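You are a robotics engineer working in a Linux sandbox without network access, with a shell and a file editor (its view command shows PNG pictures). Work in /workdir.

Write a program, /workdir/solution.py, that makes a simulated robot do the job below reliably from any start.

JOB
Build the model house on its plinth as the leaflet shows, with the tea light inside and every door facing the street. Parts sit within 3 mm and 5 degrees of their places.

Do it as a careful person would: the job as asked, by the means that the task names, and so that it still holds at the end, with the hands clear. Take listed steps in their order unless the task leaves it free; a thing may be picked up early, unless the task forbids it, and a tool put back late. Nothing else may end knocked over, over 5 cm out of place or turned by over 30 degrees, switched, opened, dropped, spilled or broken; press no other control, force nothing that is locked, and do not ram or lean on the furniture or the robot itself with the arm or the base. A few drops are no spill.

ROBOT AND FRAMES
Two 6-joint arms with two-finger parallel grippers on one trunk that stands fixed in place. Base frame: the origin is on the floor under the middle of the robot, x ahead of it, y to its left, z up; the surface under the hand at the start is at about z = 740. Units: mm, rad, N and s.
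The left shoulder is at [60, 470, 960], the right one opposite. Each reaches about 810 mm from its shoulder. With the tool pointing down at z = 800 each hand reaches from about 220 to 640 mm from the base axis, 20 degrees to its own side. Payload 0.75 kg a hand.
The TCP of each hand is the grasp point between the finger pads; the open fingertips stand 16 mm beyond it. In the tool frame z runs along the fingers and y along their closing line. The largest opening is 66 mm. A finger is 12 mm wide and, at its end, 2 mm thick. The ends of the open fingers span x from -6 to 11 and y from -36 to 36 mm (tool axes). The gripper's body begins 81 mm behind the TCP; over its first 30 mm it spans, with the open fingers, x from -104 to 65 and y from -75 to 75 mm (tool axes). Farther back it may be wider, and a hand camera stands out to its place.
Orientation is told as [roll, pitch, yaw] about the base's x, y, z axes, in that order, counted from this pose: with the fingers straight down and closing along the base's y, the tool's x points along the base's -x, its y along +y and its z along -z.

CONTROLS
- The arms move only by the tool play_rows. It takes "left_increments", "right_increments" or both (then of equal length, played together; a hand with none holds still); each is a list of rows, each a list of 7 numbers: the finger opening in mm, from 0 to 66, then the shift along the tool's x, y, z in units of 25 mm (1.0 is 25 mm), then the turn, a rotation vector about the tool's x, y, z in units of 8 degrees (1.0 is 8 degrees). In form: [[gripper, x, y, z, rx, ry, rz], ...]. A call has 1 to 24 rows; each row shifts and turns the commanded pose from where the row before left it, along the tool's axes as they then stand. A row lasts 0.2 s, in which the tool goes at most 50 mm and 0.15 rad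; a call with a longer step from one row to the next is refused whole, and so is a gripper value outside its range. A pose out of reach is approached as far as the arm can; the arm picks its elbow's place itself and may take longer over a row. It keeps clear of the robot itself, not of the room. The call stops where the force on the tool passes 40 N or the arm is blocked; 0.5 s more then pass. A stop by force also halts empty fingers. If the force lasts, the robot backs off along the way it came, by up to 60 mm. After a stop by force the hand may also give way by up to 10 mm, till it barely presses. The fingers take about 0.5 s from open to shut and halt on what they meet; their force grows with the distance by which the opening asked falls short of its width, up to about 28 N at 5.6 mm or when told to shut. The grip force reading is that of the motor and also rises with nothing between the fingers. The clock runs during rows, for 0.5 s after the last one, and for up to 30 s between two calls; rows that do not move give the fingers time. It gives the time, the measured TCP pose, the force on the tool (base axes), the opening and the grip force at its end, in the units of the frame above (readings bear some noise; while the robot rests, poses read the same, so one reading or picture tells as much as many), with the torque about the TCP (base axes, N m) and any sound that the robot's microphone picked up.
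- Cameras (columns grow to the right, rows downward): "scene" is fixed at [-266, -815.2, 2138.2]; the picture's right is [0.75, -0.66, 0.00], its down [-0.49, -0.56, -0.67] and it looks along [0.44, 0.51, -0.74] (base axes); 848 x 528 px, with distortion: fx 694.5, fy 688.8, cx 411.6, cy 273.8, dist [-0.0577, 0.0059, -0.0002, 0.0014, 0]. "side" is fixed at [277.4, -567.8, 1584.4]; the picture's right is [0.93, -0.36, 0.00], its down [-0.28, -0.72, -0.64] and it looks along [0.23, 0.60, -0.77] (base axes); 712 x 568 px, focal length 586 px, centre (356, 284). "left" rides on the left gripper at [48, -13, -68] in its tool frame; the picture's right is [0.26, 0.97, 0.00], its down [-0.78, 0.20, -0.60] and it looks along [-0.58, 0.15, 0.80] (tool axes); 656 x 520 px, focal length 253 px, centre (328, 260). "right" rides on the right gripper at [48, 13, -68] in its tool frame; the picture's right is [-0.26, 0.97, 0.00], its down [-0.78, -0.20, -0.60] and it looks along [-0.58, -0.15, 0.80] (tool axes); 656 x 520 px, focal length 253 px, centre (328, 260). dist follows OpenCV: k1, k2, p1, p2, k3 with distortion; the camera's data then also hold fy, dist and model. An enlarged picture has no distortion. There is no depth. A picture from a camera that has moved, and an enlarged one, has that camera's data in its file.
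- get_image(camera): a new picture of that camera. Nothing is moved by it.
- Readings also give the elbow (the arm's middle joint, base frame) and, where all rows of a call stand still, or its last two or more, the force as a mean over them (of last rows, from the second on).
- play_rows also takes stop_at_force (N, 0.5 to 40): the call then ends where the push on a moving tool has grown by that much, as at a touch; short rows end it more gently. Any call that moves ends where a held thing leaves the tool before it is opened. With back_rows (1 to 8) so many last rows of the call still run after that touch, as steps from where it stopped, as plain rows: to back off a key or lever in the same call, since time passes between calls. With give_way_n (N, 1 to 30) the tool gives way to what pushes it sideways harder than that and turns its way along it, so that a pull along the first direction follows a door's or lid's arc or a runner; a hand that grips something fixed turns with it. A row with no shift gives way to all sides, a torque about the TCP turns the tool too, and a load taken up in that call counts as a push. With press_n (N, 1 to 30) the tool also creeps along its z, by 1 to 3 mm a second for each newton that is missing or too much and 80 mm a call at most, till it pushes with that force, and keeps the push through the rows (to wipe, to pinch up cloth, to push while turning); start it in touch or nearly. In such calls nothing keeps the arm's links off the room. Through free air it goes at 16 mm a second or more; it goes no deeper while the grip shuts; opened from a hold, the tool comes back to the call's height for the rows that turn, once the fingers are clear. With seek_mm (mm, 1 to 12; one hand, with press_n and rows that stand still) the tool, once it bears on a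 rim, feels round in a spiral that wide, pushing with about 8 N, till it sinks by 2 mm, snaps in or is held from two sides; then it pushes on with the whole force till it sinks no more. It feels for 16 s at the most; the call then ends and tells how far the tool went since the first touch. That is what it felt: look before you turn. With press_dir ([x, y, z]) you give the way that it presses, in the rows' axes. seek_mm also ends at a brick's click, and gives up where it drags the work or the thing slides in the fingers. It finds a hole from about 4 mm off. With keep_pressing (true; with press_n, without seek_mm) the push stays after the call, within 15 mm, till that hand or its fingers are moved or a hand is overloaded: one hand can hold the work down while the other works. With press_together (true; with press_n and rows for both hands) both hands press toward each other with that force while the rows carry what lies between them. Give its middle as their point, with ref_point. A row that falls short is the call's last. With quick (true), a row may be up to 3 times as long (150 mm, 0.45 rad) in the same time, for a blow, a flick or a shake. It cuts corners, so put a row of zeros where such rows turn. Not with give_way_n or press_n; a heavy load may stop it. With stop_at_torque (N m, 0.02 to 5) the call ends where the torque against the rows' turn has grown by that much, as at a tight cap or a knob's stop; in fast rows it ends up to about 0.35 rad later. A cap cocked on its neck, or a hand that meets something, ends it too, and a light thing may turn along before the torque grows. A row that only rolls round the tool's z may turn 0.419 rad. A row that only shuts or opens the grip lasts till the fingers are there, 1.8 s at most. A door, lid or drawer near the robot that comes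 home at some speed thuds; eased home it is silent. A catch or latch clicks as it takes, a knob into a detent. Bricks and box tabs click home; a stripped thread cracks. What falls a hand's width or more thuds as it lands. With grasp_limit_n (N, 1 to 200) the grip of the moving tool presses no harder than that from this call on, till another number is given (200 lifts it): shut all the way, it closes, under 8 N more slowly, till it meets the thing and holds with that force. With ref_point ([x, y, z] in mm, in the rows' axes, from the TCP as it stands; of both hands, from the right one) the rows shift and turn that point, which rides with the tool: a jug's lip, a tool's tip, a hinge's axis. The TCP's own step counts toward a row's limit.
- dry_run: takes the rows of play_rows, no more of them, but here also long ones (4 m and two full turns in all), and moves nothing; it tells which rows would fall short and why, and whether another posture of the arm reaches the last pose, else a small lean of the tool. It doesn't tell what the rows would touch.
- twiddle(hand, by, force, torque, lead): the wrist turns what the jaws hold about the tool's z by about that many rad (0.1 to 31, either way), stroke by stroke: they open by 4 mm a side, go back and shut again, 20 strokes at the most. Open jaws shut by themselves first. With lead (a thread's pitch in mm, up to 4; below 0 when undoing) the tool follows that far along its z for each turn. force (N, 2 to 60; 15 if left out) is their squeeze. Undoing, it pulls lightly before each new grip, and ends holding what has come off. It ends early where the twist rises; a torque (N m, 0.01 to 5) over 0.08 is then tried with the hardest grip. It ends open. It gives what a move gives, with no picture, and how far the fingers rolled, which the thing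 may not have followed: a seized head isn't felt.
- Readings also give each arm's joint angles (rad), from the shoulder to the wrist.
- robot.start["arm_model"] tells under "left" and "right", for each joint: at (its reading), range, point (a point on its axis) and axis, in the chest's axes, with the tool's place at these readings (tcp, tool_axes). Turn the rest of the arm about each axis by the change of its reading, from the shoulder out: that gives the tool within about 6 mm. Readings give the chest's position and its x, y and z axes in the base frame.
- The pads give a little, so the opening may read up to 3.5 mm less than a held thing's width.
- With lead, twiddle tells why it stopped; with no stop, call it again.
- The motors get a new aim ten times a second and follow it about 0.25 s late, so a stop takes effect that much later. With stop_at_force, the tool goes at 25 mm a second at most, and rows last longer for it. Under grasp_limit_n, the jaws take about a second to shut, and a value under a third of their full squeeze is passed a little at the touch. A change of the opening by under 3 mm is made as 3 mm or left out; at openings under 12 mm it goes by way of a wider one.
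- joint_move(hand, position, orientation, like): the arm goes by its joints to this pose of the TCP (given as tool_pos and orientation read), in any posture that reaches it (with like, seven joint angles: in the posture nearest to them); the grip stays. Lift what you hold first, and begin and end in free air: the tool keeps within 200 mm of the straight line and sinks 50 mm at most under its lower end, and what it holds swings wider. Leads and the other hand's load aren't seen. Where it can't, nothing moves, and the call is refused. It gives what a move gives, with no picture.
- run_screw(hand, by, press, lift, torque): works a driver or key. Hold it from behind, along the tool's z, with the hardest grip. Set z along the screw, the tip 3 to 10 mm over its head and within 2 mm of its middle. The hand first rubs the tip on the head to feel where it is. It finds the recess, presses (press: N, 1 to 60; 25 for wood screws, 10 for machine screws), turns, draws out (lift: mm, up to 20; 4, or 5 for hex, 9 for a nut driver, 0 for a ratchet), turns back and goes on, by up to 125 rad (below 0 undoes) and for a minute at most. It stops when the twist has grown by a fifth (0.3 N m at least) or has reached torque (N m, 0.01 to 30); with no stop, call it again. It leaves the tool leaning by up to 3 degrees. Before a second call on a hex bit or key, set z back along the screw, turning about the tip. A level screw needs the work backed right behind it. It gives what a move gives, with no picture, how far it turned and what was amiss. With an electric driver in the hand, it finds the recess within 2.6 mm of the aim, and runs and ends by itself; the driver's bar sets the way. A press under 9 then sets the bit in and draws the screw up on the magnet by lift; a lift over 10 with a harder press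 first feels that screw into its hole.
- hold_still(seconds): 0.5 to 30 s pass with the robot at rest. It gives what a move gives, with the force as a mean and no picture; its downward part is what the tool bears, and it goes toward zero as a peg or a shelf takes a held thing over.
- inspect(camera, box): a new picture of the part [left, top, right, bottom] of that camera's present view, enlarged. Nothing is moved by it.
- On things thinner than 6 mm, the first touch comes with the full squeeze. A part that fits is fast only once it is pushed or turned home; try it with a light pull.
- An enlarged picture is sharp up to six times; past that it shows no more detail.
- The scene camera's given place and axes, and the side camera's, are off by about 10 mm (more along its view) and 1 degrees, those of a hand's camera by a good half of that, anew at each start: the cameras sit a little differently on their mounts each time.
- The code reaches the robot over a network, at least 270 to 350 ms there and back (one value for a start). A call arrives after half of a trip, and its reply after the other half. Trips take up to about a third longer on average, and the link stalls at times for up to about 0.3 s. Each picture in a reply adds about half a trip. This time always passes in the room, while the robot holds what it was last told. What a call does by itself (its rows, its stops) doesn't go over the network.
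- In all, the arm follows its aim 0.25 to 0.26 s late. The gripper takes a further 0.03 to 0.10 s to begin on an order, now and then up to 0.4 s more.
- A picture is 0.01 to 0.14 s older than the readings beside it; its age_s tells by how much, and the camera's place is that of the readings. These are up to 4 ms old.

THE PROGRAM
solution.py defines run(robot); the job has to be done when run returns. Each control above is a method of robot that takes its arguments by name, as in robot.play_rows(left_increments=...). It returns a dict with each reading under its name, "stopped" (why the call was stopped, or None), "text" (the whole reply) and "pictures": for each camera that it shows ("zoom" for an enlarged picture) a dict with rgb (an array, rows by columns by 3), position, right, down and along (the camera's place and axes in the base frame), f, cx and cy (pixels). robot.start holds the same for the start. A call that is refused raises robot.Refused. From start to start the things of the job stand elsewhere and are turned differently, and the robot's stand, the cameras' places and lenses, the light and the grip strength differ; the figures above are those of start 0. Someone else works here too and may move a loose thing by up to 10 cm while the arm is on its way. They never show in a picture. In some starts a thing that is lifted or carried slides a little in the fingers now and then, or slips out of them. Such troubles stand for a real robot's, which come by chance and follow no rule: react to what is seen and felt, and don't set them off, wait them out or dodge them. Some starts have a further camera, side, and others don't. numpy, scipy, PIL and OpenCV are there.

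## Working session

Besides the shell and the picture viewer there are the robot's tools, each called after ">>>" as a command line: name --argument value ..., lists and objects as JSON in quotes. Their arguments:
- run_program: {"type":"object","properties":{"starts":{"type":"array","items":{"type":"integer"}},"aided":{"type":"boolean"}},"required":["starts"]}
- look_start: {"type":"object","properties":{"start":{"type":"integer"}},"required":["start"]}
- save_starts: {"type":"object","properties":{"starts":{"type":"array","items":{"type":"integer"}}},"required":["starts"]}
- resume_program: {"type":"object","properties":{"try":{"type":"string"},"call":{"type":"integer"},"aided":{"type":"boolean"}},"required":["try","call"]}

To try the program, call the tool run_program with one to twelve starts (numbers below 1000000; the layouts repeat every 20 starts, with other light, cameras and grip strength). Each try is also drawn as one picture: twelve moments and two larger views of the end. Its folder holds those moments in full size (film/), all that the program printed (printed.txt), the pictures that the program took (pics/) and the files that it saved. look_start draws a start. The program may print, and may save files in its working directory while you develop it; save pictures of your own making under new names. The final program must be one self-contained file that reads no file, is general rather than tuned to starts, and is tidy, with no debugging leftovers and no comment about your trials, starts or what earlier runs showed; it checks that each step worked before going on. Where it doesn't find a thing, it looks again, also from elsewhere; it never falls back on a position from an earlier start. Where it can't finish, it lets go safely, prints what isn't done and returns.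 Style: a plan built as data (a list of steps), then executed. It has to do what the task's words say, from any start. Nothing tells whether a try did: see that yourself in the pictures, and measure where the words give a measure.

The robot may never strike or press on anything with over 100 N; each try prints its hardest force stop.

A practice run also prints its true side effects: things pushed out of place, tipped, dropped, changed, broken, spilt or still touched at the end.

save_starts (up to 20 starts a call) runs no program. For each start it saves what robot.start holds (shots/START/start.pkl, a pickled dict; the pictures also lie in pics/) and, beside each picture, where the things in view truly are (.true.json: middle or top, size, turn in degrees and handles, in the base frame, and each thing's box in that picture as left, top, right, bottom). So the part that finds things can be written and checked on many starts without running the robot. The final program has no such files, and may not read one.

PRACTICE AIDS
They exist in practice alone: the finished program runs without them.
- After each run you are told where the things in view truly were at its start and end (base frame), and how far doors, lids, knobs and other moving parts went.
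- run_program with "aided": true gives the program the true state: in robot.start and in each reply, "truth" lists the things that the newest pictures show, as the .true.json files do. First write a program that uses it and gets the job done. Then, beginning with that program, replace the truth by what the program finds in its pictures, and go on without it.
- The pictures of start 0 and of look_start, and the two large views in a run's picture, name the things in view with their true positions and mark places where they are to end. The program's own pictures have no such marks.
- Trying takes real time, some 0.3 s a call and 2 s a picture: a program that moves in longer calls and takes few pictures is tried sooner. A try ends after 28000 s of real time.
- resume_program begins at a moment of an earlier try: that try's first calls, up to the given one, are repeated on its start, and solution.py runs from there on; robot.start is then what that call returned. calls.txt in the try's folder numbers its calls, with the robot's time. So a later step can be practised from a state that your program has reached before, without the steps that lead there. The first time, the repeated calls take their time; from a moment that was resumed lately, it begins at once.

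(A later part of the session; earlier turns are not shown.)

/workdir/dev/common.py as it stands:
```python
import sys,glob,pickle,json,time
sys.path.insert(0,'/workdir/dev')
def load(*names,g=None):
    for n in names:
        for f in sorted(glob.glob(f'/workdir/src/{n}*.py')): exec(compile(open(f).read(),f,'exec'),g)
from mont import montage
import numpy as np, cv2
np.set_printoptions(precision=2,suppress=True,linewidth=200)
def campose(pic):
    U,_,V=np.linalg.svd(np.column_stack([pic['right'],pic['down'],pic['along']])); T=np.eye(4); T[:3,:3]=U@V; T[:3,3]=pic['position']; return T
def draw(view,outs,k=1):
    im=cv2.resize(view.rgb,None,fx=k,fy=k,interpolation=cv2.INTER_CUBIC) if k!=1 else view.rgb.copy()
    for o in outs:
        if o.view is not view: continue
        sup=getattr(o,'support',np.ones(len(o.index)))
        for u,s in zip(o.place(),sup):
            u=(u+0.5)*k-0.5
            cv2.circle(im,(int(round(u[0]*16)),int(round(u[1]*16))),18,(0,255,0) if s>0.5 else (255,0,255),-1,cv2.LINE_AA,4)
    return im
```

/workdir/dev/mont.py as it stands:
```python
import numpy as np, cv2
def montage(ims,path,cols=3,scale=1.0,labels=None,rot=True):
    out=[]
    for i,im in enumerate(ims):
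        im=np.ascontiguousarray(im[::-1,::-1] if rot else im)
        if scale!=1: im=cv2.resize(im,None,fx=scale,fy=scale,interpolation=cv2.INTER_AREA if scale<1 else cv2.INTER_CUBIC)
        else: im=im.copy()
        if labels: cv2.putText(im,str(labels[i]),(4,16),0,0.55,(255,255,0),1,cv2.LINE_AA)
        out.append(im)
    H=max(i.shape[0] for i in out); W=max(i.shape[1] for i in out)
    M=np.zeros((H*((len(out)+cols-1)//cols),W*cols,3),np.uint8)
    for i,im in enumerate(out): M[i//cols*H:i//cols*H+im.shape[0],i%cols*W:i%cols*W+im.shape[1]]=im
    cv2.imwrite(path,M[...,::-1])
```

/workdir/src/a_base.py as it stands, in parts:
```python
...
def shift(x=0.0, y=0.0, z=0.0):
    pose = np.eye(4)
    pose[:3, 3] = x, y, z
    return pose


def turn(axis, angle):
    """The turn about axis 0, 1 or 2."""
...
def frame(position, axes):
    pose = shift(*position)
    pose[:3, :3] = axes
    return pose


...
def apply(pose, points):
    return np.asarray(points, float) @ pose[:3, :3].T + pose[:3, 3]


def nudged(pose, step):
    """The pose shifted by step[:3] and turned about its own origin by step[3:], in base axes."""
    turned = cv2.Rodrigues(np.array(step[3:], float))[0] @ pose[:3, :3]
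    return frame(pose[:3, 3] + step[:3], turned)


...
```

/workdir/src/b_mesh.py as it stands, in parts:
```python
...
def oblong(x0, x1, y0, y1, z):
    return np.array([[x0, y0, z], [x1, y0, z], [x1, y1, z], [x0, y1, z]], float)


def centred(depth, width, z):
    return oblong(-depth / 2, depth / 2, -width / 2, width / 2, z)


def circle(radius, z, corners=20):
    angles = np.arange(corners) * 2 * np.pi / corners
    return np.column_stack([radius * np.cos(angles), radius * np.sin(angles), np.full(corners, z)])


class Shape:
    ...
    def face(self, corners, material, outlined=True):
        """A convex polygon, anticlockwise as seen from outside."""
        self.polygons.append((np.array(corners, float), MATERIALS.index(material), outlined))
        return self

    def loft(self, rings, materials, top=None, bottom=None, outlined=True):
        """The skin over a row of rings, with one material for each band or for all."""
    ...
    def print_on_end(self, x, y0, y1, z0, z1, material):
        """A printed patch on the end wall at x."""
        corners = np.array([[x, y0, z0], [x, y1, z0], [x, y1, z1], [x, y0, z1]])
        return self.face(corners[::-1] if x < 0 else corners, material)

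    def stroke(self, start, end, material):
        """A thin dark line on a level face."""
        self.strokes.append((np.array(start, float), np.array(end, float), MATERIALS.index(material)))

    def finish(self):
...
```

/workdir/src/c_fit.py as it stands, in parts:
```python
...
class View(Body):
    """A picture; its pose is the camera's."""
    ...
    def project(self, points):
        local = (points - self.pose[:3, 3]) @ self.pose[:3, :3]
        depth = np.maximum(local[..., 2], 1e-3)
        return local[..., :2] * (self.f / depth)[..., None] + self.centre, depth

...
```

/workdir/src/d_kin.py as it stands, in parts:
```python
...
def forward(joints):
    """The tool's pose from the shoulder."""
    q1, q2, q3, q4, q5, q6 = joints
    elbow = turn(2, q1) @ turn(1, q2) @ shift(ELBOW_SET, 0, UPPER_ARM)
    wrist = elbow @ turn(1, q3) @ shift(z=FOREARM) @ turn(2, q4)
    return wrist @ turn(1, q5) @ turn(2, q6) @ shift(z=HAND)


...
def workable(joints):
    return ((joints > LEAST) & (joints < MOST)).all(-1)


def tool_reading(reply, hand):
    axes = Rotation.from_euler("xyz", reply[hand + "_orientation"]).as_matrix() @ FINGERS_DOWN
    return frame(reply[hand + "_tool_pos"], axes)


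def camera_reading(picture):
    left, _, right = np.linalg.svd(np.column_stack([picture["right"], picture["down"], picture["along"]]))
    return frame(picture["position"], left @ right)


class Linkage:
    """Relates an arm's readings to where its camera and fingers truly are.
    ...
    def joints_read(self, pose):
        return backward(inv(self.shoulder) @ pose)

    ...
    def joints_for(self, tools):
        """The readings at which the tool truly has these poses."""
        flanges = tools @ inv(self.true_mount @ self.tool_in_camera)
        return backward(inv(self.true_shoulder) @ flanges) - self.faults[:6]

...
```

View /workdir/pics/o.png

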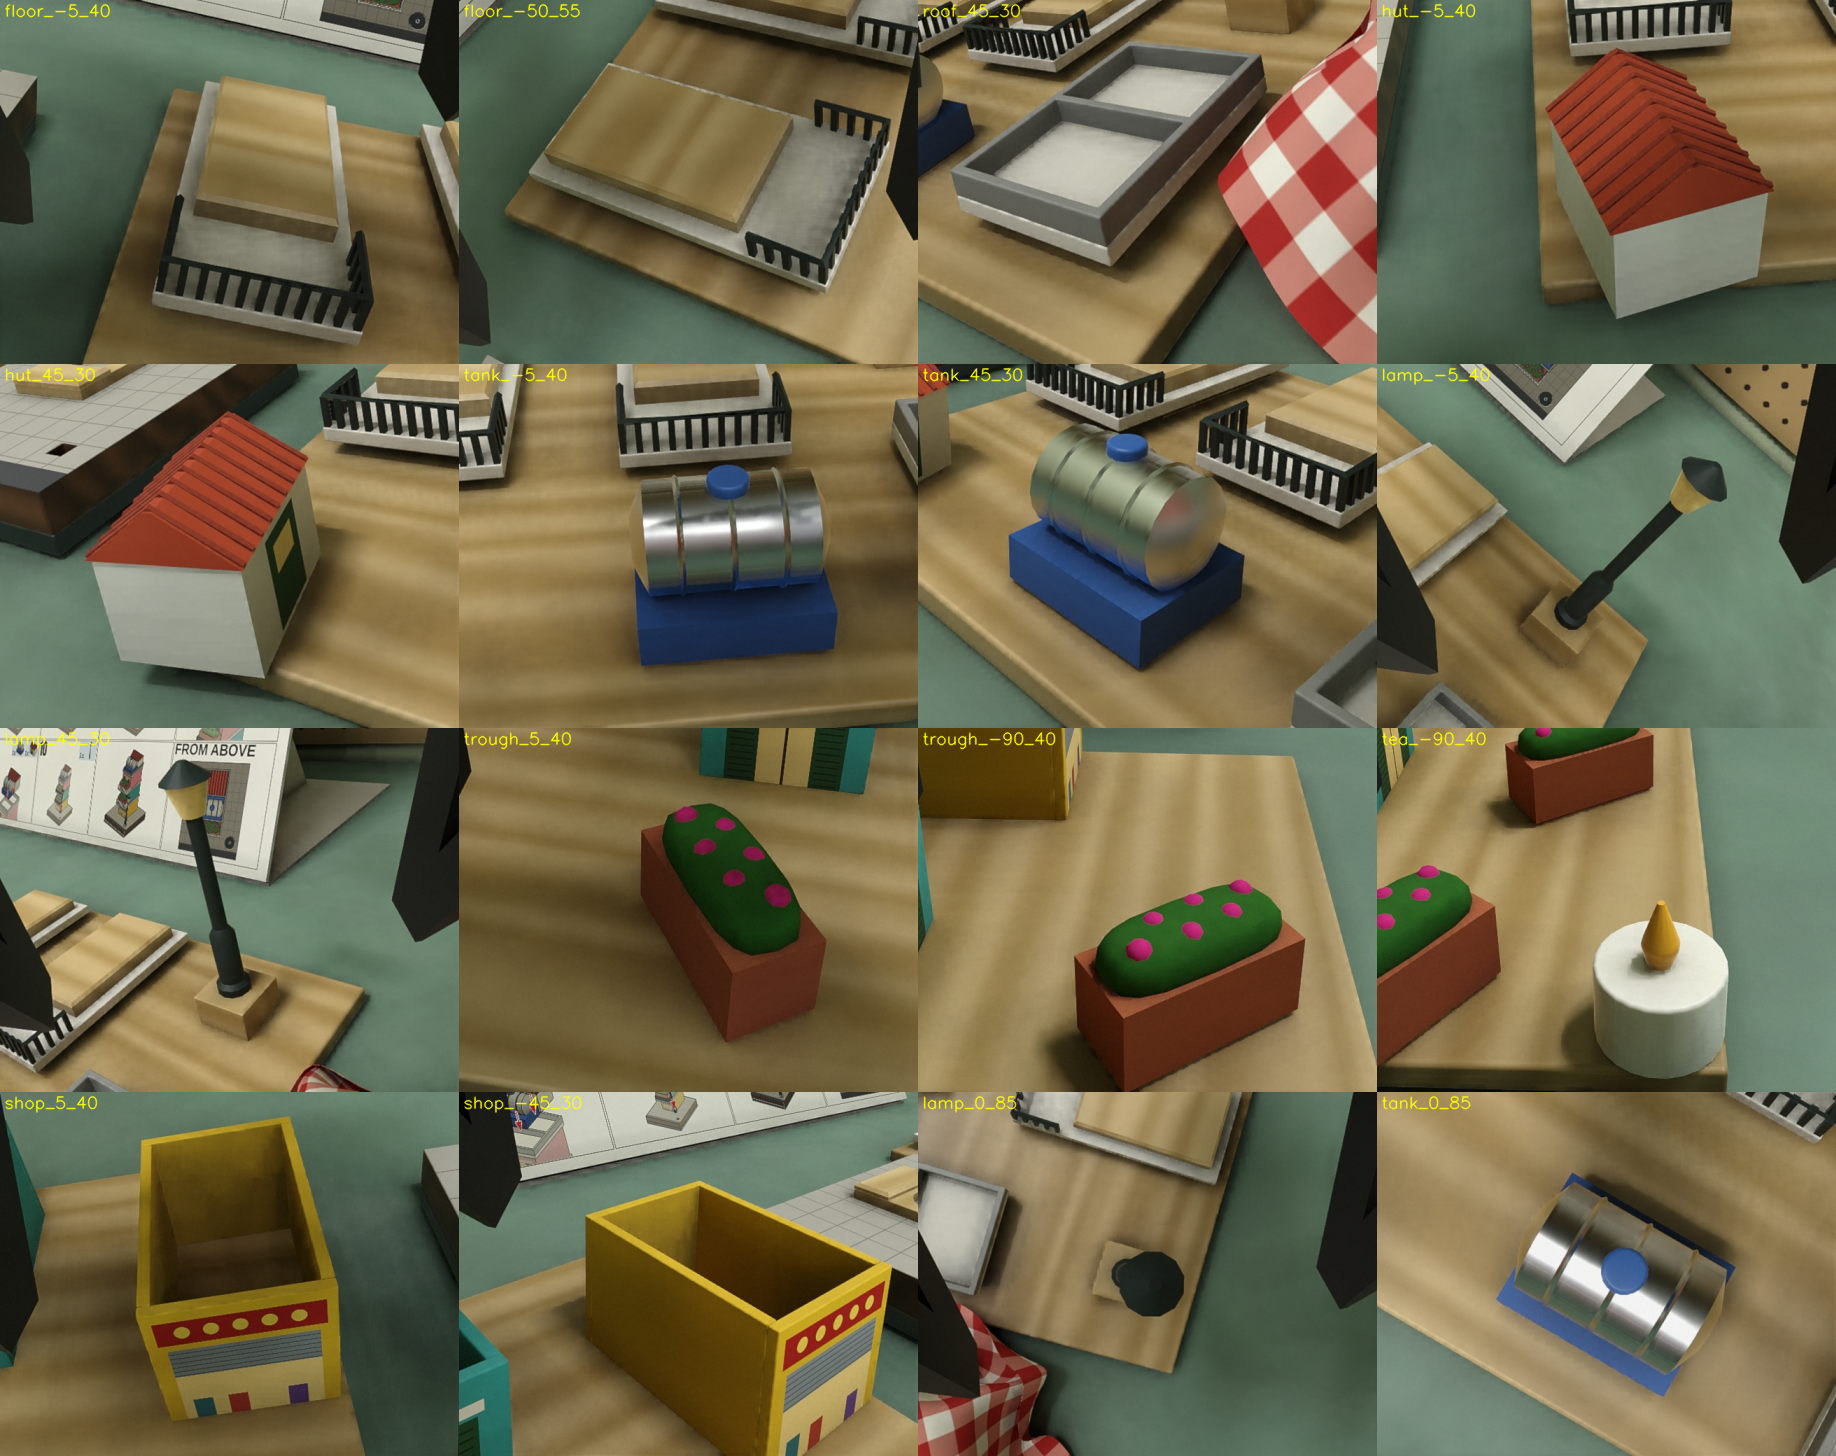

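```bash
cd /workdir; cat > src/e_parts.py <<'E'
# ----------------------------------------------------------------------------------------------
# The kit. A part's frame has x toward the back of the house, y to the left, and z up from its base.
# ----------------------------------------------------------------------------------------------

X, Y, Z = np.eye(3)
Pinch = namedtuple("Pinch", "point axis width cost")


def block(x0, x1, y0, y1, z0, z1, rounding=0.0):
    """A solid box whose upright edges may be rounded."""
    return [(x0 + x1) / 2, (y0 + y1) / 2, (z0 + z1) / 2, (x1 - x0) / 2, (y1 - y0) / 2, (z1 - z0) / 2, rounding]


def slab(depth, width, z0, z1, x=0.0, y=0.0):
    return block(x - depth / 2, x + depth / 2, y - width / 2, y + width / 2, z0, z1)


def rod(radius, z0, z1):
    return block(-radius, radius, -radius, radius, z0, z1, radius)


def rim(depth, width, wall, z0, z1):
    return ([slab(wall, width, z0, z1, x=side * (depth - wall) / 2) for side in (-1, 1)]
            + [slab(depth, wall, z0, z1, y=side * (width - wall) / 2) for side in (-1, 1)])


class Kind:
    """A sort of thing: its look, the room it takes, where it can be pinched and how it can lie.

    turns is its symmetry about z; ups are its own directions that can point up when it is at rest.
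    """

    def __init__(self, shape, solids, pinches=(), turns=1, ups=(Z,)):
        self.shape, self.solids = shape.finish(), np.array(solids, float)
        self.pinches, self.turns, self.ups = pinches, turns, ups


def spigot(shape, depth, z0, z1, x=0.0):
    """A chamfered wooden tongue from z0 to z1, which may point up or down."""
    knee = z1 - 1.5 * np.sign(z1 - z0)
    rings = [ring + [x, 0, 0] for ring in (centred(depth, 42.2, z0), centred(depth, 42.2, knee),
                                           centred(depth - 2.9, 39.3, z1))]
    return shape.loft(rings, "wood", top="wood") if z1 > z0 else shape.loft(rings[::-1], "wood", bottom="wood")


def plinth_kind():
    shape = Shape(4.0).loft([centred(150, 130, -PLINTH_HEIGHT), centred(150, 130, 0)], "brown", outlined=False)
    shape.face(oblong(-75, -63, -65, 65, 0), "grey").face(oblong(-63, 75, -65, 65, 0), "paving")
    for i in range(9):
        shape.stroke([-63, 13 * i - 52, 0], [75, 13 * i - 52, 0], "paving")
        shape.stroke([15 * i - 60, -65, 0], [15 * i - 60, 65, 0], "paving")
    shape.face(centred(8.3, 8.3, 0.06) + LAMP_HOLE, "dark")
    shape.loft([centred(36.2, 42.2, 0) + HOUSE_SITE, centred(36.2, 42.2, 4.8) + HOUSE_SITE], "wood", top="wood")
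    shape.face(circle(15.6, 4.86, 24) + HOUSE_SITE, "paving")
    pads = HOUSE_SITE[0] - 27.1, HOUSE_SITE[0] + 27.1
    for x in pads:
        spigot(shape, 18, 0, 8, x)
    return Kind(shape, [slab(150, 130, -PLINTH_HEIGHT, 0), slab(72.2, 42.2, 0, 4.8, HOUSE_SITE[0]),
                        *(slab(18, 42.2, 0, 8, x) for x in pads)])


def board_kind():
    return Kind(Shape(8.0).loft([centred(210, 260, 0), centred(210, 260, BOARD_HEIGHT)], "wood", top="wood"),
                [slab(210, 260, 0, BOARD_HEIGHT)], turns=2)


def storey_kind(colour, prints):
    shape = Shape().loft([centred(80, 50, 0), centred(80, 50, 46), centred(73, 43, 46), centred(73, 43, 0),
                          centred(80, 50, 0)], colour)
    for y0, y1, z0, z1, material in prints:
        shape.print_on_end(-40.1, y0, y1, z0, z1, material)
    pinches = [Pinch((x, 0, z), Y, 50, abs(x) / 12 + abs(z - 28) / 20) for x in (-24, -12, 0, 12, 24) for z in (14, 30)]
    pinches += [Pinch((x, 0, z), X, 3.5, 5) for x in (-38.25, 38.25) for z in (11, 35)]
    pinches += [Pinch((x, y, z), Y, 3.5, 5 + abs(x) / 12) for x in (-20, 0, 20) for y in (-23.25, 23.25)
                for z in (11, 35)]
    pinches += [Pinch((x, 0, 23), Z, 46, 4) for x in (-37, 37)]
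    pinches += [Pinch((0, y, 23), Z, 46, 2) for y in (-22, 22)]
    return Kind(shape, rim(80, 50, 3.5, 0, 46), pinches, ups=(Z, -Z, Y, -Y, X, -X))


def floor_kind():
    shape = Shape().loft([oblong(-66, 42, -27, 27, z) for z in (6, 11)], "white", top="white", bottom="white")
    spigot(spigot(shape, 72.2, 11, 19), 72.2, 6, 0)
    rails = (-65.8, -63.9, -26.8, 26.8), (-63.9, -41.5, -26.8, -24.9), (-63.9, -41.5, 24.9, 26.8)
    for rail in rails:
        shape.loft([oblong(*rail, 20.7), oblong(*rail, 22.5)], "dark", top="dark")
    pinches = [Pinch((x, 0, 10), Y, 54, abs(x + 6) / 12) for x in (-30, -18, -6, 6, 18, 30)]
    pinches += [Pinch((-64.85, y, 18), X, 2, 10) for y in (-8, 0, 8)]
    solids = [block(-66, 42, -27, 27, 6, 11), slab(72.2, 42.2, 0, 19), *(block(*rail, 11, 22.5) for rail in rails)]
    return Kind(shape, solids, pinches, ups=(Z, -Z))


def roof_kind():
    shape = Shape().loft([centred(84, 54, z) for z in (6, 11, 19)], ["white", "grey"], bottom="white")
    spigot(shape, 72.2, 6, 0)
    for x in -BAY, BAY:
        bay = [centred(37.5, 48, z) + [x, 0, 0] for z in (19, 11)]
        shape.loft([centred(42, 54, 19) + [np.sign(x) * 21, 0, 0], *bay], "grey", top="white")
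    pinches = [Pinch((x, 0, 11.5), Y, 54, abs(x) / 12) for x in (-24, -12, 0, 12, 24)]
    pinches += [Pinch((x, 0, 17.5), X, 3, 8) for x in (-40.5, 0, 40.5)]
    solids = [slab(72.2, 42.2, 0, 6), slab(84, 54, 6, 11), slab(3, 54, 11, 19), *rim(84, 54, 3, 11, 19)]
    return Kind(shape, solids, pinches, turns=2, ups=(Z, -Z, X, Y))


def hut_kind():
    shape = Shape().loft([centred(36.7, 46.8, z) for z in (1.5, 29.5)], "white", bottom="white")
    shape.loft([centred(38.7, 47.5, 29.5), centred(38.7, 47.5, 30.5), centred(2, 47.5, 42.7)], "red", "red", "red")
    shape.print_on_end(-18.45, -9.9, 9.9, 1.5, 26.4, "green").print_on_end(-18.55, -6.1, 6.1, 16, 23.3, "cream")
    pinches = [Pinch((x, 0, 21), Y, 47, abs(x) / 8) for x in (-8, 0, 8)]
    pinches += [Pinch((0, y, 21), X, 38, 2 + abs(y) / 8) for y in (-10, 0, 10)]
    solids = [slab(36.7, 46.8, 0, 30), slab(36.7, 46.8, 30, 34), slab(22, 46.8, 34, 39), slab(10, 46.8, 39, 43)]
    return Kind(shape, solids, pinches, ups=(Z, Y, -Y, X, -X))


def tank_kind():
    shape = Shape().loft([centred(36.7, 46.8, z) for z in (1.5, 14)], "blue", top="blue", bottom="blue")
    drum = shift(z=26.1) @ turn(0, np.pi / 2)
    shape.loft([apply(drum, circle(r, z)) for r, z in ((3, -23.7), (14, -20), (14, 20), (3, 23.7))],
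               "steel", top="steel", bottom="steel")
    shape.loft([circle(5, 39, 10), circle(5, 42.2, 10)], "blue", top="blue")
    pinches = [Pinch((x, 0, z), Y, 47, abs(x) / 8 + cost) for x in (-6, 0, 6) for z, cost in ((10, 0), (16, 1))]
    pinches += [Pinch((0, y, 8), X, 37, 2 + abs(y) / 8) for y in (-10, 0, 10)]
    solids = [slab(36.7, 46.8, 0, 14), slab(28, 46.8, 14, 36), slab(18, 44, 36, 42)]
    return Kind(shape, solids, pinches, turns=2, ups=(Z, Y, X))


def trough_kind():
    shape = Shape().loft([centred(21.3, 46, z) for z in (1.3, 21.7)], "clay", top="clay", bottom="clay")
    ring = np.sign(circle(1, 0, 16)) * np.abs(circle(1, 0, 16)) ** 0.6
    shape.loft([ring * [9.5 * size, 12.5 + 9.5 * size, 0] + [0, 0, z]
                for size, z in ((1, 21.7), (0.95, 26.3), (0.6, 31))], "leaf", top="leaf")
    pinches = [Pinch((x, 0, z), Y, 46, abs(x) / 8 + cost) for x in (-3, 0, 3) for z, cost in ((12, 0), (20, 0.5))]
    pinches += [Pinch((0, y, 14), X, 21.3, 1 + abs(y) / 8) for y in (-10, 0, 10)]
    return Kind(shape, [slab(21.3, 46, 0, 22), slab(19, 44, 22, 31)], pinches, turns=2, ups=(Z, X, Y, -Z))


def around(z, width, cost):
    """Pinches from all sides on something round."""
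    return [Pinch((0, 0, z), turn(2, angle)[:3, 1], width, cost) for angle in np.arange(12) * 15 * DEG]


def tea_light_kind():
    shape = Shape().loft([circle(15, 0, 24), circle(15, 18.6, 24)], "white", top="white", bottom="white")
    shape.loft([circle(r, z, 10) for r, z in ((2.5, 18.6), (4.4, 24.2), (0.8, 36))], "flame", top="flame")
    return Kind(shape, [rod(15, 0, 18.6), rod(4.4, 18.6, 36)], around(13.5, 30, 0), turns=24, ups=(Z, X))


def lamp_kind():
    profile = ((7.8, 14), (7.8, 18), (5.7, 20), (5.4, 44.5), (3.4, 47.5), (3.1, 99.5), (5, 99.5), (8.5, 113.5),
               (10.4, 113.5), (1, 121))
    shape = Shape().loft([circle(r, z, 12) for r, z in profile], ["dark"] * 6 + ["cream", "dark", "dark"], "dark")
    shape.loft([centred(7.4, 7.4, 0), centred(7.4, 7.4, 14)], "dark", bottom="dark")
    solids = [rod(4, 0, 14), rod(7.8, 14, 19), rod(5.5, 19, 46), rod(3.3, 46, 100), rod(10, 100, 121)]
    return Kind(shape, solids, around(36, 11, 0) + around(62, 6.6, 2), turns=4, ups=(Z, X))


def holder_kind():
    return Kind(Shape().loft([centred(27.5, 27.5, 0), centred(27.5, 27.5, HOLDER_HEIGHT)], "wood", top="wood"),
                [slab(27.5, 27.5, 0, HOLDER_HEIGHT)], turns=4)


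TABLE_HEIGHT, PLINTH_HEIGHT, BOARD_HEIGHT, HOLDER_HEIGHT = 740.0, 26.0, 8.0, 16.0
HOUSE_SITE, LAMP_HOLE, BAY = np.array([22.2, 0, 0]), np.array([-50.0, -48, 0]), 20.25
SHOP_FRONT = (-22.1, 22.1, 33.8, 42.5, "red"), (-20.2, 20.2, 20.7, 33.8, "grey"), (-20.2, 20.2, 0, 20.7, "cream")
FLAT_FRONT = ((-19.2, 19.2, 36.8, 39.9, "white"), (-17.6, -8.1, 0, 36.7, "green"), (-8.1, 8.1, 0, 36.7, "cream"),
              (8.1, 17.6, 0, 36.7, "green"))
KINDS = {"plinth": plinth_kind(), "board": board_kind(), "holder": holder_kind(), "tea light": tea_light_kind(),
         "shop storey": storey_kind("yellow", SHOP_FRONT), "teal storey": storey_kind("teal", FLAT_FRONT),
         "pink storey": storey_kind("pink", FLAT_FRONT), "floor": floor_kind(), "trough": trough_kind(),
         "roof": roof_kind(), "hut": hut_kind(), "tank": tank_kind(), "lamp": lamp_kind()}


class Thing(Body):
    def __init__(self, name, pose):
        self.name, self.kind = name, KINDS[name]
        super().__init__(self.kind.shape, pose)

    @property
    def middle(self):
        return apply(self.pose, self.shape.middle)
E
cat > src/f_room.py <<'E'
# ----------------------------------------------------------------------------------------------
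# The gripper's outline, and the room around it
# ----------------------------------------------------------------------------------------------

WIDEST = 66.0
PAD = np.array([3.3, 0.0, 13.0])
FINGER = (oblong(-19, 21, 7, 25, -72), oblong(-25.5, 27.5, 5.5, 24, -44), oblong(-16.5, 19, 4, 19.5, -23.3),
          oblong(-1.6, 8.2, 0, 1.7, 16.7))
FINGER_OUTLINE = oblong(-16, 16.2, 4.04, 19.3, -23.3), FINGER[-1]


def finger_shape(rings, margin=0.0):
    grown = [ring + margin * np.array([[-1, -1, 0], [1, -1, 0], [1, 1, 0], [-1, 1, 0]]) for ring in rings]
    grown[-1] = grown[-1] + margin * Z
    return Shape(2.0).loft(grown, "dark", top="dark").finish()


def finger_seats(opening):
    """Where the two fingers sit in the tool's frame; the second is mirrored."""
    return shift(y=opening / 2), shift(y=-opening / 2) @ np.diag([1.0, -1, 1, 1])


def skin(rings, spacing):
    """Points all over a row of rings."""
    def between(a, b):
        return np.linspace(a, b, int(np.linalg.norm(b - a, axis=-1).max() / spacing) + 2)
    layers = np.concatenate([between(low, high) for low, high in zip(rings, rings[1:])])
    return np.concatenate([between(ring[i - 1], ring[i])[1:] for ring in layers for i in range(len(ring))])


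FINGER_SCREEN = finger_shape(FINGER, 0.7)
FINGER_POINTS = np.concatenate([skin(FINGER[:3], 12), skin(FINGER[2:], 3.5)])
PALM_POINTS = np.concatenate([
    skin([oblong(-18, 24, -75, 75, z) for z in (-96, -71)], 14),
    skin([oblong(-38, 12, -20, 20, z) for z in (-130, -84)], 16),
    skin([oblong(-82, -50, -29, 29, -136), oblong(-106, -52, -29, 29, -115), oblong(-104, -96, -29, 29, -94)], 14),
    skin([circle(40, -235, 10), circle(40, -132, 10)], 22)])
CAMERA_POINTS = skin([oblong(-7, 7, -10, 10, -23), oblong(-11, 11, -11, 11, -12), oblong(-5, 5, -9, 9, -1)], 10)


def gripper_cloud(opening, camera):
    """Points on the gripper in the tool's frame, and the extra room that each asks for."""
    points = np.concatenate([*(apply(seat, FINGER_POINTS) for seat in finger_seats(opening)), PALM_POINTS,
                             CAMERA_POINTS + camera + [7.5, 0, 2]])
    return points, np.interp(points[:, 2], [-140, -70, -20], [9, 5, 0])


def distance_to(solids, points):
    beyond = np.abs(points[:, None] - solids[:, :3]) - solids[:, 3:6]
    flat = beyond[..., :2] + solids[:, 6:]
    side = np.hypot(*np.maximum(flat, 0).transpose(2, 0, 1)) + np.minimum(flat.max(-1), 0) - solids[:, 6]
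    height = beyond[..., 2]
    return (np.hypot(np.maximum(side, 0), np.maximum(height, 0)) + np.minimum(np.maximum(side, height), 0)).min(1)


def clearance(cloud, tools, things, enough=25.0, table=True):
    """The least room between the cloud, at any of the tool poses, and the table or the things."""
    points = np.concatenate([apply(tool, cloud[0]) for tool in tools])
    extra = np.tile(cloud[1], len(tools))
    room = min(enough, (points[:, 2] - extra).min() - TABLE_HEIGHT) if table else enough
    for thing in things:
        local = apply(inv(thing.pose), points)
        reach = (thing.shape.high - thing.shape.low) / 2 + 2
        near = (np.abs(local - thing.shape.middle) - reach).max(1) - extra < room
        if near.any():
            room = min(room, (distance_to(thing.kind.solids, local[near]) - extra[near]).min())
    return room
E
cat > src/g_arm.py <<'E'
# ----------------------------------------------------------------------------------------------
# Moving an arm and taking pictures with it
# ----------------------------------------------------------------------------------------------

SHOULDER_LIFT = np.array([0.0, -1, 0, 0, 0, 0])
JOINT_PLAY = np.array([0.009, 0.008, 0.013, 0.010, 0.005, 0.011])
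PLAY_PER_REACH = np.array([0, 2.8e-5, 0, 0, 0, 0])
CLEAR_SIGHT = turn(0, 0.5)
BRISK, CAREFUL, GENTLE = 44.0, 14.0, 6.0


class Mishap(Exception):
    """A step did not go as planned."""


class Arm:
    def __init__(self, robot, hand):
        self.robot, self.hand = robot, hand
        self.side = 1 if hand == "left" else -1
        self.link = Linkage(robot.start, hand)
        self.asked, self.load, self.balance = WIDEST, None, np.zeros(3)
        self.read(robot.start)
        self.anchor()

    def read(self, reply):
        self.joints = self.link.joints_read(tool_reading(reply, self.hand))
        self.opening = reply[self.hand + "_opening"]

    @property
    def tool(self):
        return self.link.tool(self.joints)

    def play_widths(self):
        return JOINT_PLAY + PLAY_PER_REACH * np.hypot(*forward(self.joints)[:2, 3])

    def anchor(self):
        """Takes it that the arm is told to be where it is."""
        self.command = self.joints
        self.lag = np.outer([-0.5, 0.5], self.play_widths())

    def send(self, commands):
        """Plays one row for each set of joint angles."""
        for first in range(0, len(commands), 24):
            rows = []
            for command in commands[first:first + 24]:
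                step = inv(forward(self.command)) @ forward(command)
                spin = Rotation.from_matrix(step[:3, :3]).as_rotvec()
                rows.append([float(value) for value in (self.asked, *step[:3, 3] / 25, *spin / (8 * DEG))])
                self.command = command
            reply = self.robot.play_rows(**{self.hand + "_increments": rows})
            self.read(reply)
            if reply["stopped"] or "out of reach" in reply["text"]:
                self.anchor()
                raise Mishap(f"the {self.hand} arm stopped: {reply['stopped'] or 'out of reach'}")

    def set_fingers(self, opening):
        self.asked = float(np.clip(opening, 0, WIDEST))
        self.send([self.command] * 2)

    def glide(self, stops, pace):
        """Goes through the stops in joint space, leading each joint by the lag that its friction causes."""
        corners, start, here, lag = [self.command], self.joints, self.joints, self.joints - self.command
        ways = np.zeros(6)
        for stop in stops:
            way = np.sign(stop - here) * (np.abs(stop - here) > [6e-4, 1.5e-3, 2.5e-3, 3e-3, 2.5e-3, 4e-3])
            lag = np.select([way > 0, way < 0], self.lag, lag)
            ways = np.where(way != 0, way, ways)
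            corners += [here - lag, np.where(way != 0, stop, here) - lag]
            here = np.where(way != 0, stop, here)
        self.send(paced(corners, pace))
        self.learn_lag(ways, self.joints - start)

    def learn_lag(self, ways, moved):
        lag, widths = self.joints - self.command, self.play_widths()
        for joint in np.flatnonzero(ways):
            pushed, way = int(ways[joint] < 0), ways[joint]
            if abs(moved[joint]) > 0.04:
                self.lag[:, joint] = lag[joint]
                self.lag[1 - pushed, joint] += way * widths[joint]
            elif moved[joint] * way < 6e-4:
                self.lag[pushed, joint] = lag[joint] - way * 8e-4
            else:
                self.lag[pushed, joint] += 0.7 * (lag[joint] - self.lag[pushed, joint])
        self.lag = np.array([np.minimum(self.lag[0], lag), np.maximum(self.lag[1], lag)])

    def slide(self, goal, pace=CAREFUL):
        """Takes the tool straight to the goal."""
        start = self.tool
        step = gap(goal, start)
        count = int(np.linalg.norm(step[:3]) / 20) + 1
        stops = self.link.joints_for(np.array([nudged(start, step * (i + 1) / count) for i in range(count)]))
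        self.glide(within_reach(stops), pace)

    def cloud(self, opening=None):
        """The gripper with what it holds."""
        points, extra = gripper_cloud(self.opening if opening is None else opening, self.link.true_mount[:3, 3])
        if self.load:
            held = apply(self.load.grip, self.load.thing.shape.points[::2])
            points, extra = np.concatenate([points, held]), np.concatenate([extra, np.zeros(len(held))])
        return points, extra

    def route(self, goal, things):
        """The stops of a way to the goal that clears the things: as low as is safe, else as clear as can be."""
        cloud, ends = self.cloud(), (self.joints, goal)
        tools = [self.link.tool(joints) for joints in ends]
        wanted = min(20, *(clearance(cloud, [tool], things) - 1 for tool in tools))
        best = -np.inf, None
        for height, fold in itertools.product((0, 120, 170, 220, 280, 340), (0, 0.5)):
            raised = [joints + SHOULDER_LIFT * max(0, TABLE_HEIGHT + height - tool[2, 3])
                      / np.hypot(*forward(joints)[:2, 3]) for joints, tool in zip(ends, tools)]
            middle = np.mean(raised, 0) + fold * np.array([0, -0.7, 1, 0, 0, 0])
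            stops = [raised[0], middle, raised[1], goal]
            room = clearance(cloud, [self.link.tool(joints) for joints in paced([self.joints, *stops], 20)], things)
            high = clearance(cloud, [self.link.tool(joints) for joints in paced(stops[:3], 20)], things)
            if room >= wanted and high >= 20:
                return stops
            best = max(best, (min(room - wanted, high - 20), stops), key=lambda rated: rated[0])
        if best[0] < -15:
            raise Mishap(f"the {self.hand} arm finds no clear way")
        return best[1]

    def travel(self, goal, things):
        self.glide(self.route(goal, things), BRISK)

    def viewpoints(self, target, sights):
        """Joint angles that show the target clear of the fingers, by sight (azimuth, dip, range) and roll."""
        cameras = [shift(*target) @ turn(2, azimuth * DEG) @ turn(1, (90 + dip) * DEG) @ shift(z=-distance)
                   @ turn(2, (90 + roll + 15 * self.side) * DEG) @ inv(CLEAR_SIGHT)
                   for azimuth, dip, distance, roll in sights]
        return self.link.joints_for(np.array(cameras) @ self.link.tool_in_camera)

    def snap(self, points=None, margin=0.0):
        """A picture, enlarged as far as it still holds the points with a margin (mm) around them."""
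        camera = self.robot.start["pictures"][self.hand]
        box = zoom_box(View(camera, self.link.camera(self.joints)), points, margin)
        if box:
            picture = self.robot.inspect(camera=self.hand, box=box)["pictures"]["zoom"]
        else:
            picture = self.robot.get_image(camera=self.hand)["pictures"][self.hand]
        joints = self.link.joints_read(camera_reading(picture) @ inv(self.link.mount))
        screens = [(FINGER_SCREEN, self.link.tool_in_camera @ seat) for seat in finger_seats(self.opening)]
        view = View(picture, self.link.camera(joints), screens=screens, balance=self.balance)
        view.joints = joints
        return view


def within_reach(joints):
    return np.clip(joints, LEAST - [0, 0, 0.15, 0.1, 0.15, 0.05], MOST + 0.02)


def paced(corners, pace):
    """Joint angles, one set a row, along the corners; the tool speeds up to the pace (mm a row) and slows again."""
    fine = np.concatenate([np.linspace(a, b, int(np.abs(b - a).max() / 0.05) + 2)[1:]
                           for a, b in zip([corners[0], *corners], corners)])
    poses = np.array([forward(joints) for joints in fine])
    shifts = np.linalg.norm(np.diff(poses[:, :3, 3], axis=0), axis=1)
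    spins = np.linalg.norm(np.diff(poses[:, :3, :3], axis=0), axis=(1, 2)) / np.sqrt(2)
    effort = np.concatenate([[0], np.cumsum(np.maximum(shifts, 310 * spins) / pace + 1e-9)])
    for count in itertools.count(1):
        speeds = np.minimum(np.minimum(np.arange(count) + 1, count - np.arange(count)) / 2.5, 1)
        if speeds.sum() >= effort[-1]:
            break
    marks = np.cumsum(speeds) * effort[-1] / speeds.sum()
    return np.column_stack([np.interp(marks, effort, angles) for angles in fine.T])


def zoom_box(view, points, margin):
    if points is None:
        return None
    pixels, depth = view.project(points)
    border = (margin * view.f / np.maximum(depth, 20))[:, None]
    low, high = np.clip((pixels - border).min(0), 0, view.size), np.clip((pixels + border).max(0), 0, view.size)
    share = max(0.2, *(high - low) / view.size)
    if share > 0.85:
        return None
    corner = np.clip((low + high - share * view.size) / 2, 0, (1 - share) * view.size)
    return [int(value) for value in (*corner, *(corner + share * view.size))]
E
cat > dev/build.py <<'E'
import glob,sys
files=sorted(glob.glob('/workdir/src/*.py'))+['/workdir/dev/'+a for a in sys.argv[1:]]
open('/workdir/solution.py','w').write('\n\n'.join(open(f).read() for f in files))
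E
cat > dev/t1.py <<'E'
from common import *
t=time.time(); load('a_','b_','c_','d_','e_','f_','g_',g=globals()); print(time.time()-t)
for n,k in KINDS.items(): print(n,len(k.shape.points),len(k.shape.quads),len(k.pinches),end='; ')
print(len(FINGER_POINTS),len(PALM_POINTS),len(CAMERA_POINTS))
class R: start=pickle.load(open('shots/0/start.pkl','rb'))
a=Arm(R,'right')
for T in ([548,-22,766],[558,-262,750]):
  for s in [(az,dip,d) for az in (-30,0,45,90) for dip,d in ((45,300),(60,330),(80,300))]:
    Q=a.viewpoints(T,[(*s,r) for r in range(-180,180,45)])
    print(T[1],s,[(r,int(min(apply(a.link.tool(q),a.cloud()[0])[:,2]))) for r,q in zip(range(-180,180,45),Q) if workable(q)])
q=a.viewpoints([548,-22,766],[(0,45,300,0)])[0]; print(a.link.tool(q)); print(View(R.start['pictures']['right'],a.link.camera(q)).project(np.array([548,-22,766.])))
E
python3 dev/t1.py
```

```text
0.3840062618255615
plinth 1089 41 0; board 240 5 0; holder 116 5 0; tea light 388 70 12; shop storey 662 19 30; teal storey 666 20 30; pink storey 666 20 30; floor 1022 39 9; trough 340 45 9; roof 1004 36 8; hut 420 17 6; tank 826 98 9; lamp 768 118 24; 386 412 62
-22 (-30, 45, 300) [(90, 896), (135, 876)]
-22 (-30, 60, 330) []
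-22 (-30, 80, 300) []
-22 (0, 45, 300) [(-180, 872), (-135, 875), (-90, 886), (-45, 904), (0, 924), (45, 925), (90, 896), (135, 876)]
-22 (0, 60, 330) [(-180, 945), (-135, 953), (45, 981), (90, 961)]
-22 (0, 80, 300) [(135, 962)]
-22 (45, 45, 300) [(-45, 904), (0, 924), (45, 925), (90, 896), (135, 876)]
-22 (45, 60, 330) [(-180, 945), (-135, 953), (-90, 954), (-45, 967), (0, 981), (45, 981), (90, 961), (135, 946)]
-22 (45, 80, 300) [(-180, 961), (-135, 966)]
-22 (90, 45, 300) [(-180, 872), (-135, 875), (-90, 886), (-45, 904), (0, 924), (45, 925), (90, 896), (135, 876)]
-22 (90, 60, 330) [(-180, 945), (-135, 953), (-90, 954), (-45, 967)]
-22 (90, 80, 300) []
-262 (-30, 45, 300) [(-180, 856), (-135, 859), (-90, 870), (-45, 888), (0, 908), (45, 909), (135, 860)]
-262 (-30, 60, 330) [(-180, 929), (-135, 937), (-90, 938), (-45, 951), (0, 965), (45, 965), (90, 945), (135, 930)]
-262 (-30, 80, 300) [(-180, 945), (-135, 950), (-90, 950), (0, 961), (45, 959), (90, 951), (135, 946)]
-262 (0, 45, 300) [(-180, 856), (-135, 859), (-90, 870), (-45, 888), (0, 908), (45, 909), (90, 880), (135, 860)]
-262 (0, 60, 330) [(-180, 929), (-135, 937), (-90, 938), (-45, 951), (0, 965), (45, 965), (90, 945), (135, 930)]
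-262 (0, 80, 300) [(-135, 950), (-90, 950), (-45, 955), (0, 961), (45, 959), (90, 951), (135, 946)]
-262 (45, 45, 300) [(-180, 856), (-135, 859), (-90, 870), (-45, 888), (0, 908), (45, 909), (90, 880), (135, 860)]
-262 (45, 60, 330) [(-180, 929), (-135, 937), (-90, 938), (-45, 951), (0, 965), (45, 965), (90, 945), (135, 930)]
-262 (45, 80, 300) [(-180, 945), (-135, 950), (-90, 950), (-45, 955), (0, 961), (45, 959), (90, 951), (135, 946)]
-262 (90, 45, 300) [(-180, 856), (-135, 859), (-90, 870), (0, 908), (45, 909), (90, 880), (135, 860)]
-262 (90, 60, 330) [(-180, 929), (-135, 937), (-90, 938), (0, 965), (45, 965), (135, 930)]
-262 (90, 80, 300) [(-180, 945), (-135, 950), (-90, 950), (-45, 955), (0, 961)]
[[ -0.7   -0.38   0.61 414.86]
 [ -0.5    0.87  -0.03 -12.18]
 [ -0.51  -0.32  -0.79 953.29]
 [  0.     0.     0.     1.  ]]
(array([327.5 , 121.07]), np.float64(263.27476856711206))
```

```bash
cd /workdir; sed -i 's/(90 + roll + 15 \* self.side)/(90 + roll)/' src/g_arm.py; cat > dev/e5.py <<'E'
import pickle
def run(robot):
    arms={h:Arm(robot,h) for h in('left','right')}; out=[]
    pl=Thing('plinth',shift(548,-22,766))
    home={h:a.link.joints_read(frame([330,a.side*330,1000.],FINGERS_DOWN)) for h,a in arms.items()}
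    for h,a in arms.items(): a.travel(home[h],[])
    for h,a in arms.items():
        s=-a.side; B=[560,-240*s,750]; P=[548,-22,766]
        for tag,T,(az,dip,d,roll) in (('find',[550,0,750],(45,55,330,0)),('cal',P,(5,45,270,30)),('cal',P,(35,50,280,150)),('cal',P,(90,50,270,-45)),
              ('board',B,(55,55,300,0)),('board',B,(10,75,300,0)),('board',B,(-30,52,320,0))):
            q=a.viewpoints(T,[(az*s,dip,d,roll*s)])[0]
            if not workable(q): print('no',h,az,q.round(2)); continue
            a.travel(q,[pl])
            v=a.snap(apply(pl.pose,pl.shape.points),40) if tag=='cal' else a.snap()
            out.append(dict(h=h,tag=tag,joints=v.joints,pic=dict(rgb=v.rgb,f=v.f,cx=v.centre[0]+.5,cy=v.centre[1]+.5),opening=a.opening))
        a.travel(home[h],[pl])
    pickle.dump((robot.start,out),open('log.pkl','wb'))
E
python3 dev/build.py e5.py; cat > dev/t2.py <<'E'
from common import *
exec(open('solution.py').read())
class R:
    start=pickle.load(open('shots/0/start.pkl','rb')); n=0
    def __init__(s): s.T={h:tool_reading(s.start,h) for h in('left','right')}
    def play_rows(s,**k):
        for key,rows in k.items():
            h=key.split('_')[0]
            for r in rows:
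                assert np.linalg.norm(r[1:4])*25<=50 and np.linalg.norm(r[4:])*8*DEG<=.15,r
                s.T[h]=s.T[h]@nudged(np.eye(4),np.r_[np.array(r[1:4])*25,np.array(r[4:])*8*DEG]); s.n+=1
        return {h+'_tool_pos':s.T[h][:3,3],h+'_orientation':Rotation.from_matrix(s.T[h][:3,:3]@FINGERS_DOWN).as_euler('xyz'),h+'_opening':66,'stopped':None,'text':''}
    def get_image(s,camera): return s.start
    def inspect(s,camera,box): print(box); return {'pictures':{'zoom':s.start['pictures'][camera]}}
import os; os.chdir('/tmp'); r=R(); t=time.time(); run(r); print(r.n,time.time()-t)
E
python3 dev/t2.py
```

```text
[203, 0, 496, 232]
no left 35 [-0.84  0.33  1.92  0.89  0.13  2.88]
[164, 0, 458, 233]
[168, 0, 462, 233]
no right 35 [ 0.76  0.25  2.05 -0.99  0.05 -2.83]
[204, 0, 498, 232]
168 0.27549052238464355
```

```bash
cd /workdir; sed -i 's/(35,50,280,150)/(70,55,280,170)/' dev/e5.py; python3 dev/build.py e5.py; python3 dev/t2.py
```

```text
[203, 0, 496, 232]
[198, 24, 471, 241]
[170, 0, 470, 237]
[168, 0, 462, 233]
[181, 32, 449, 245]
[185, 0, 485, 237]
214 0.29509425163269043
```

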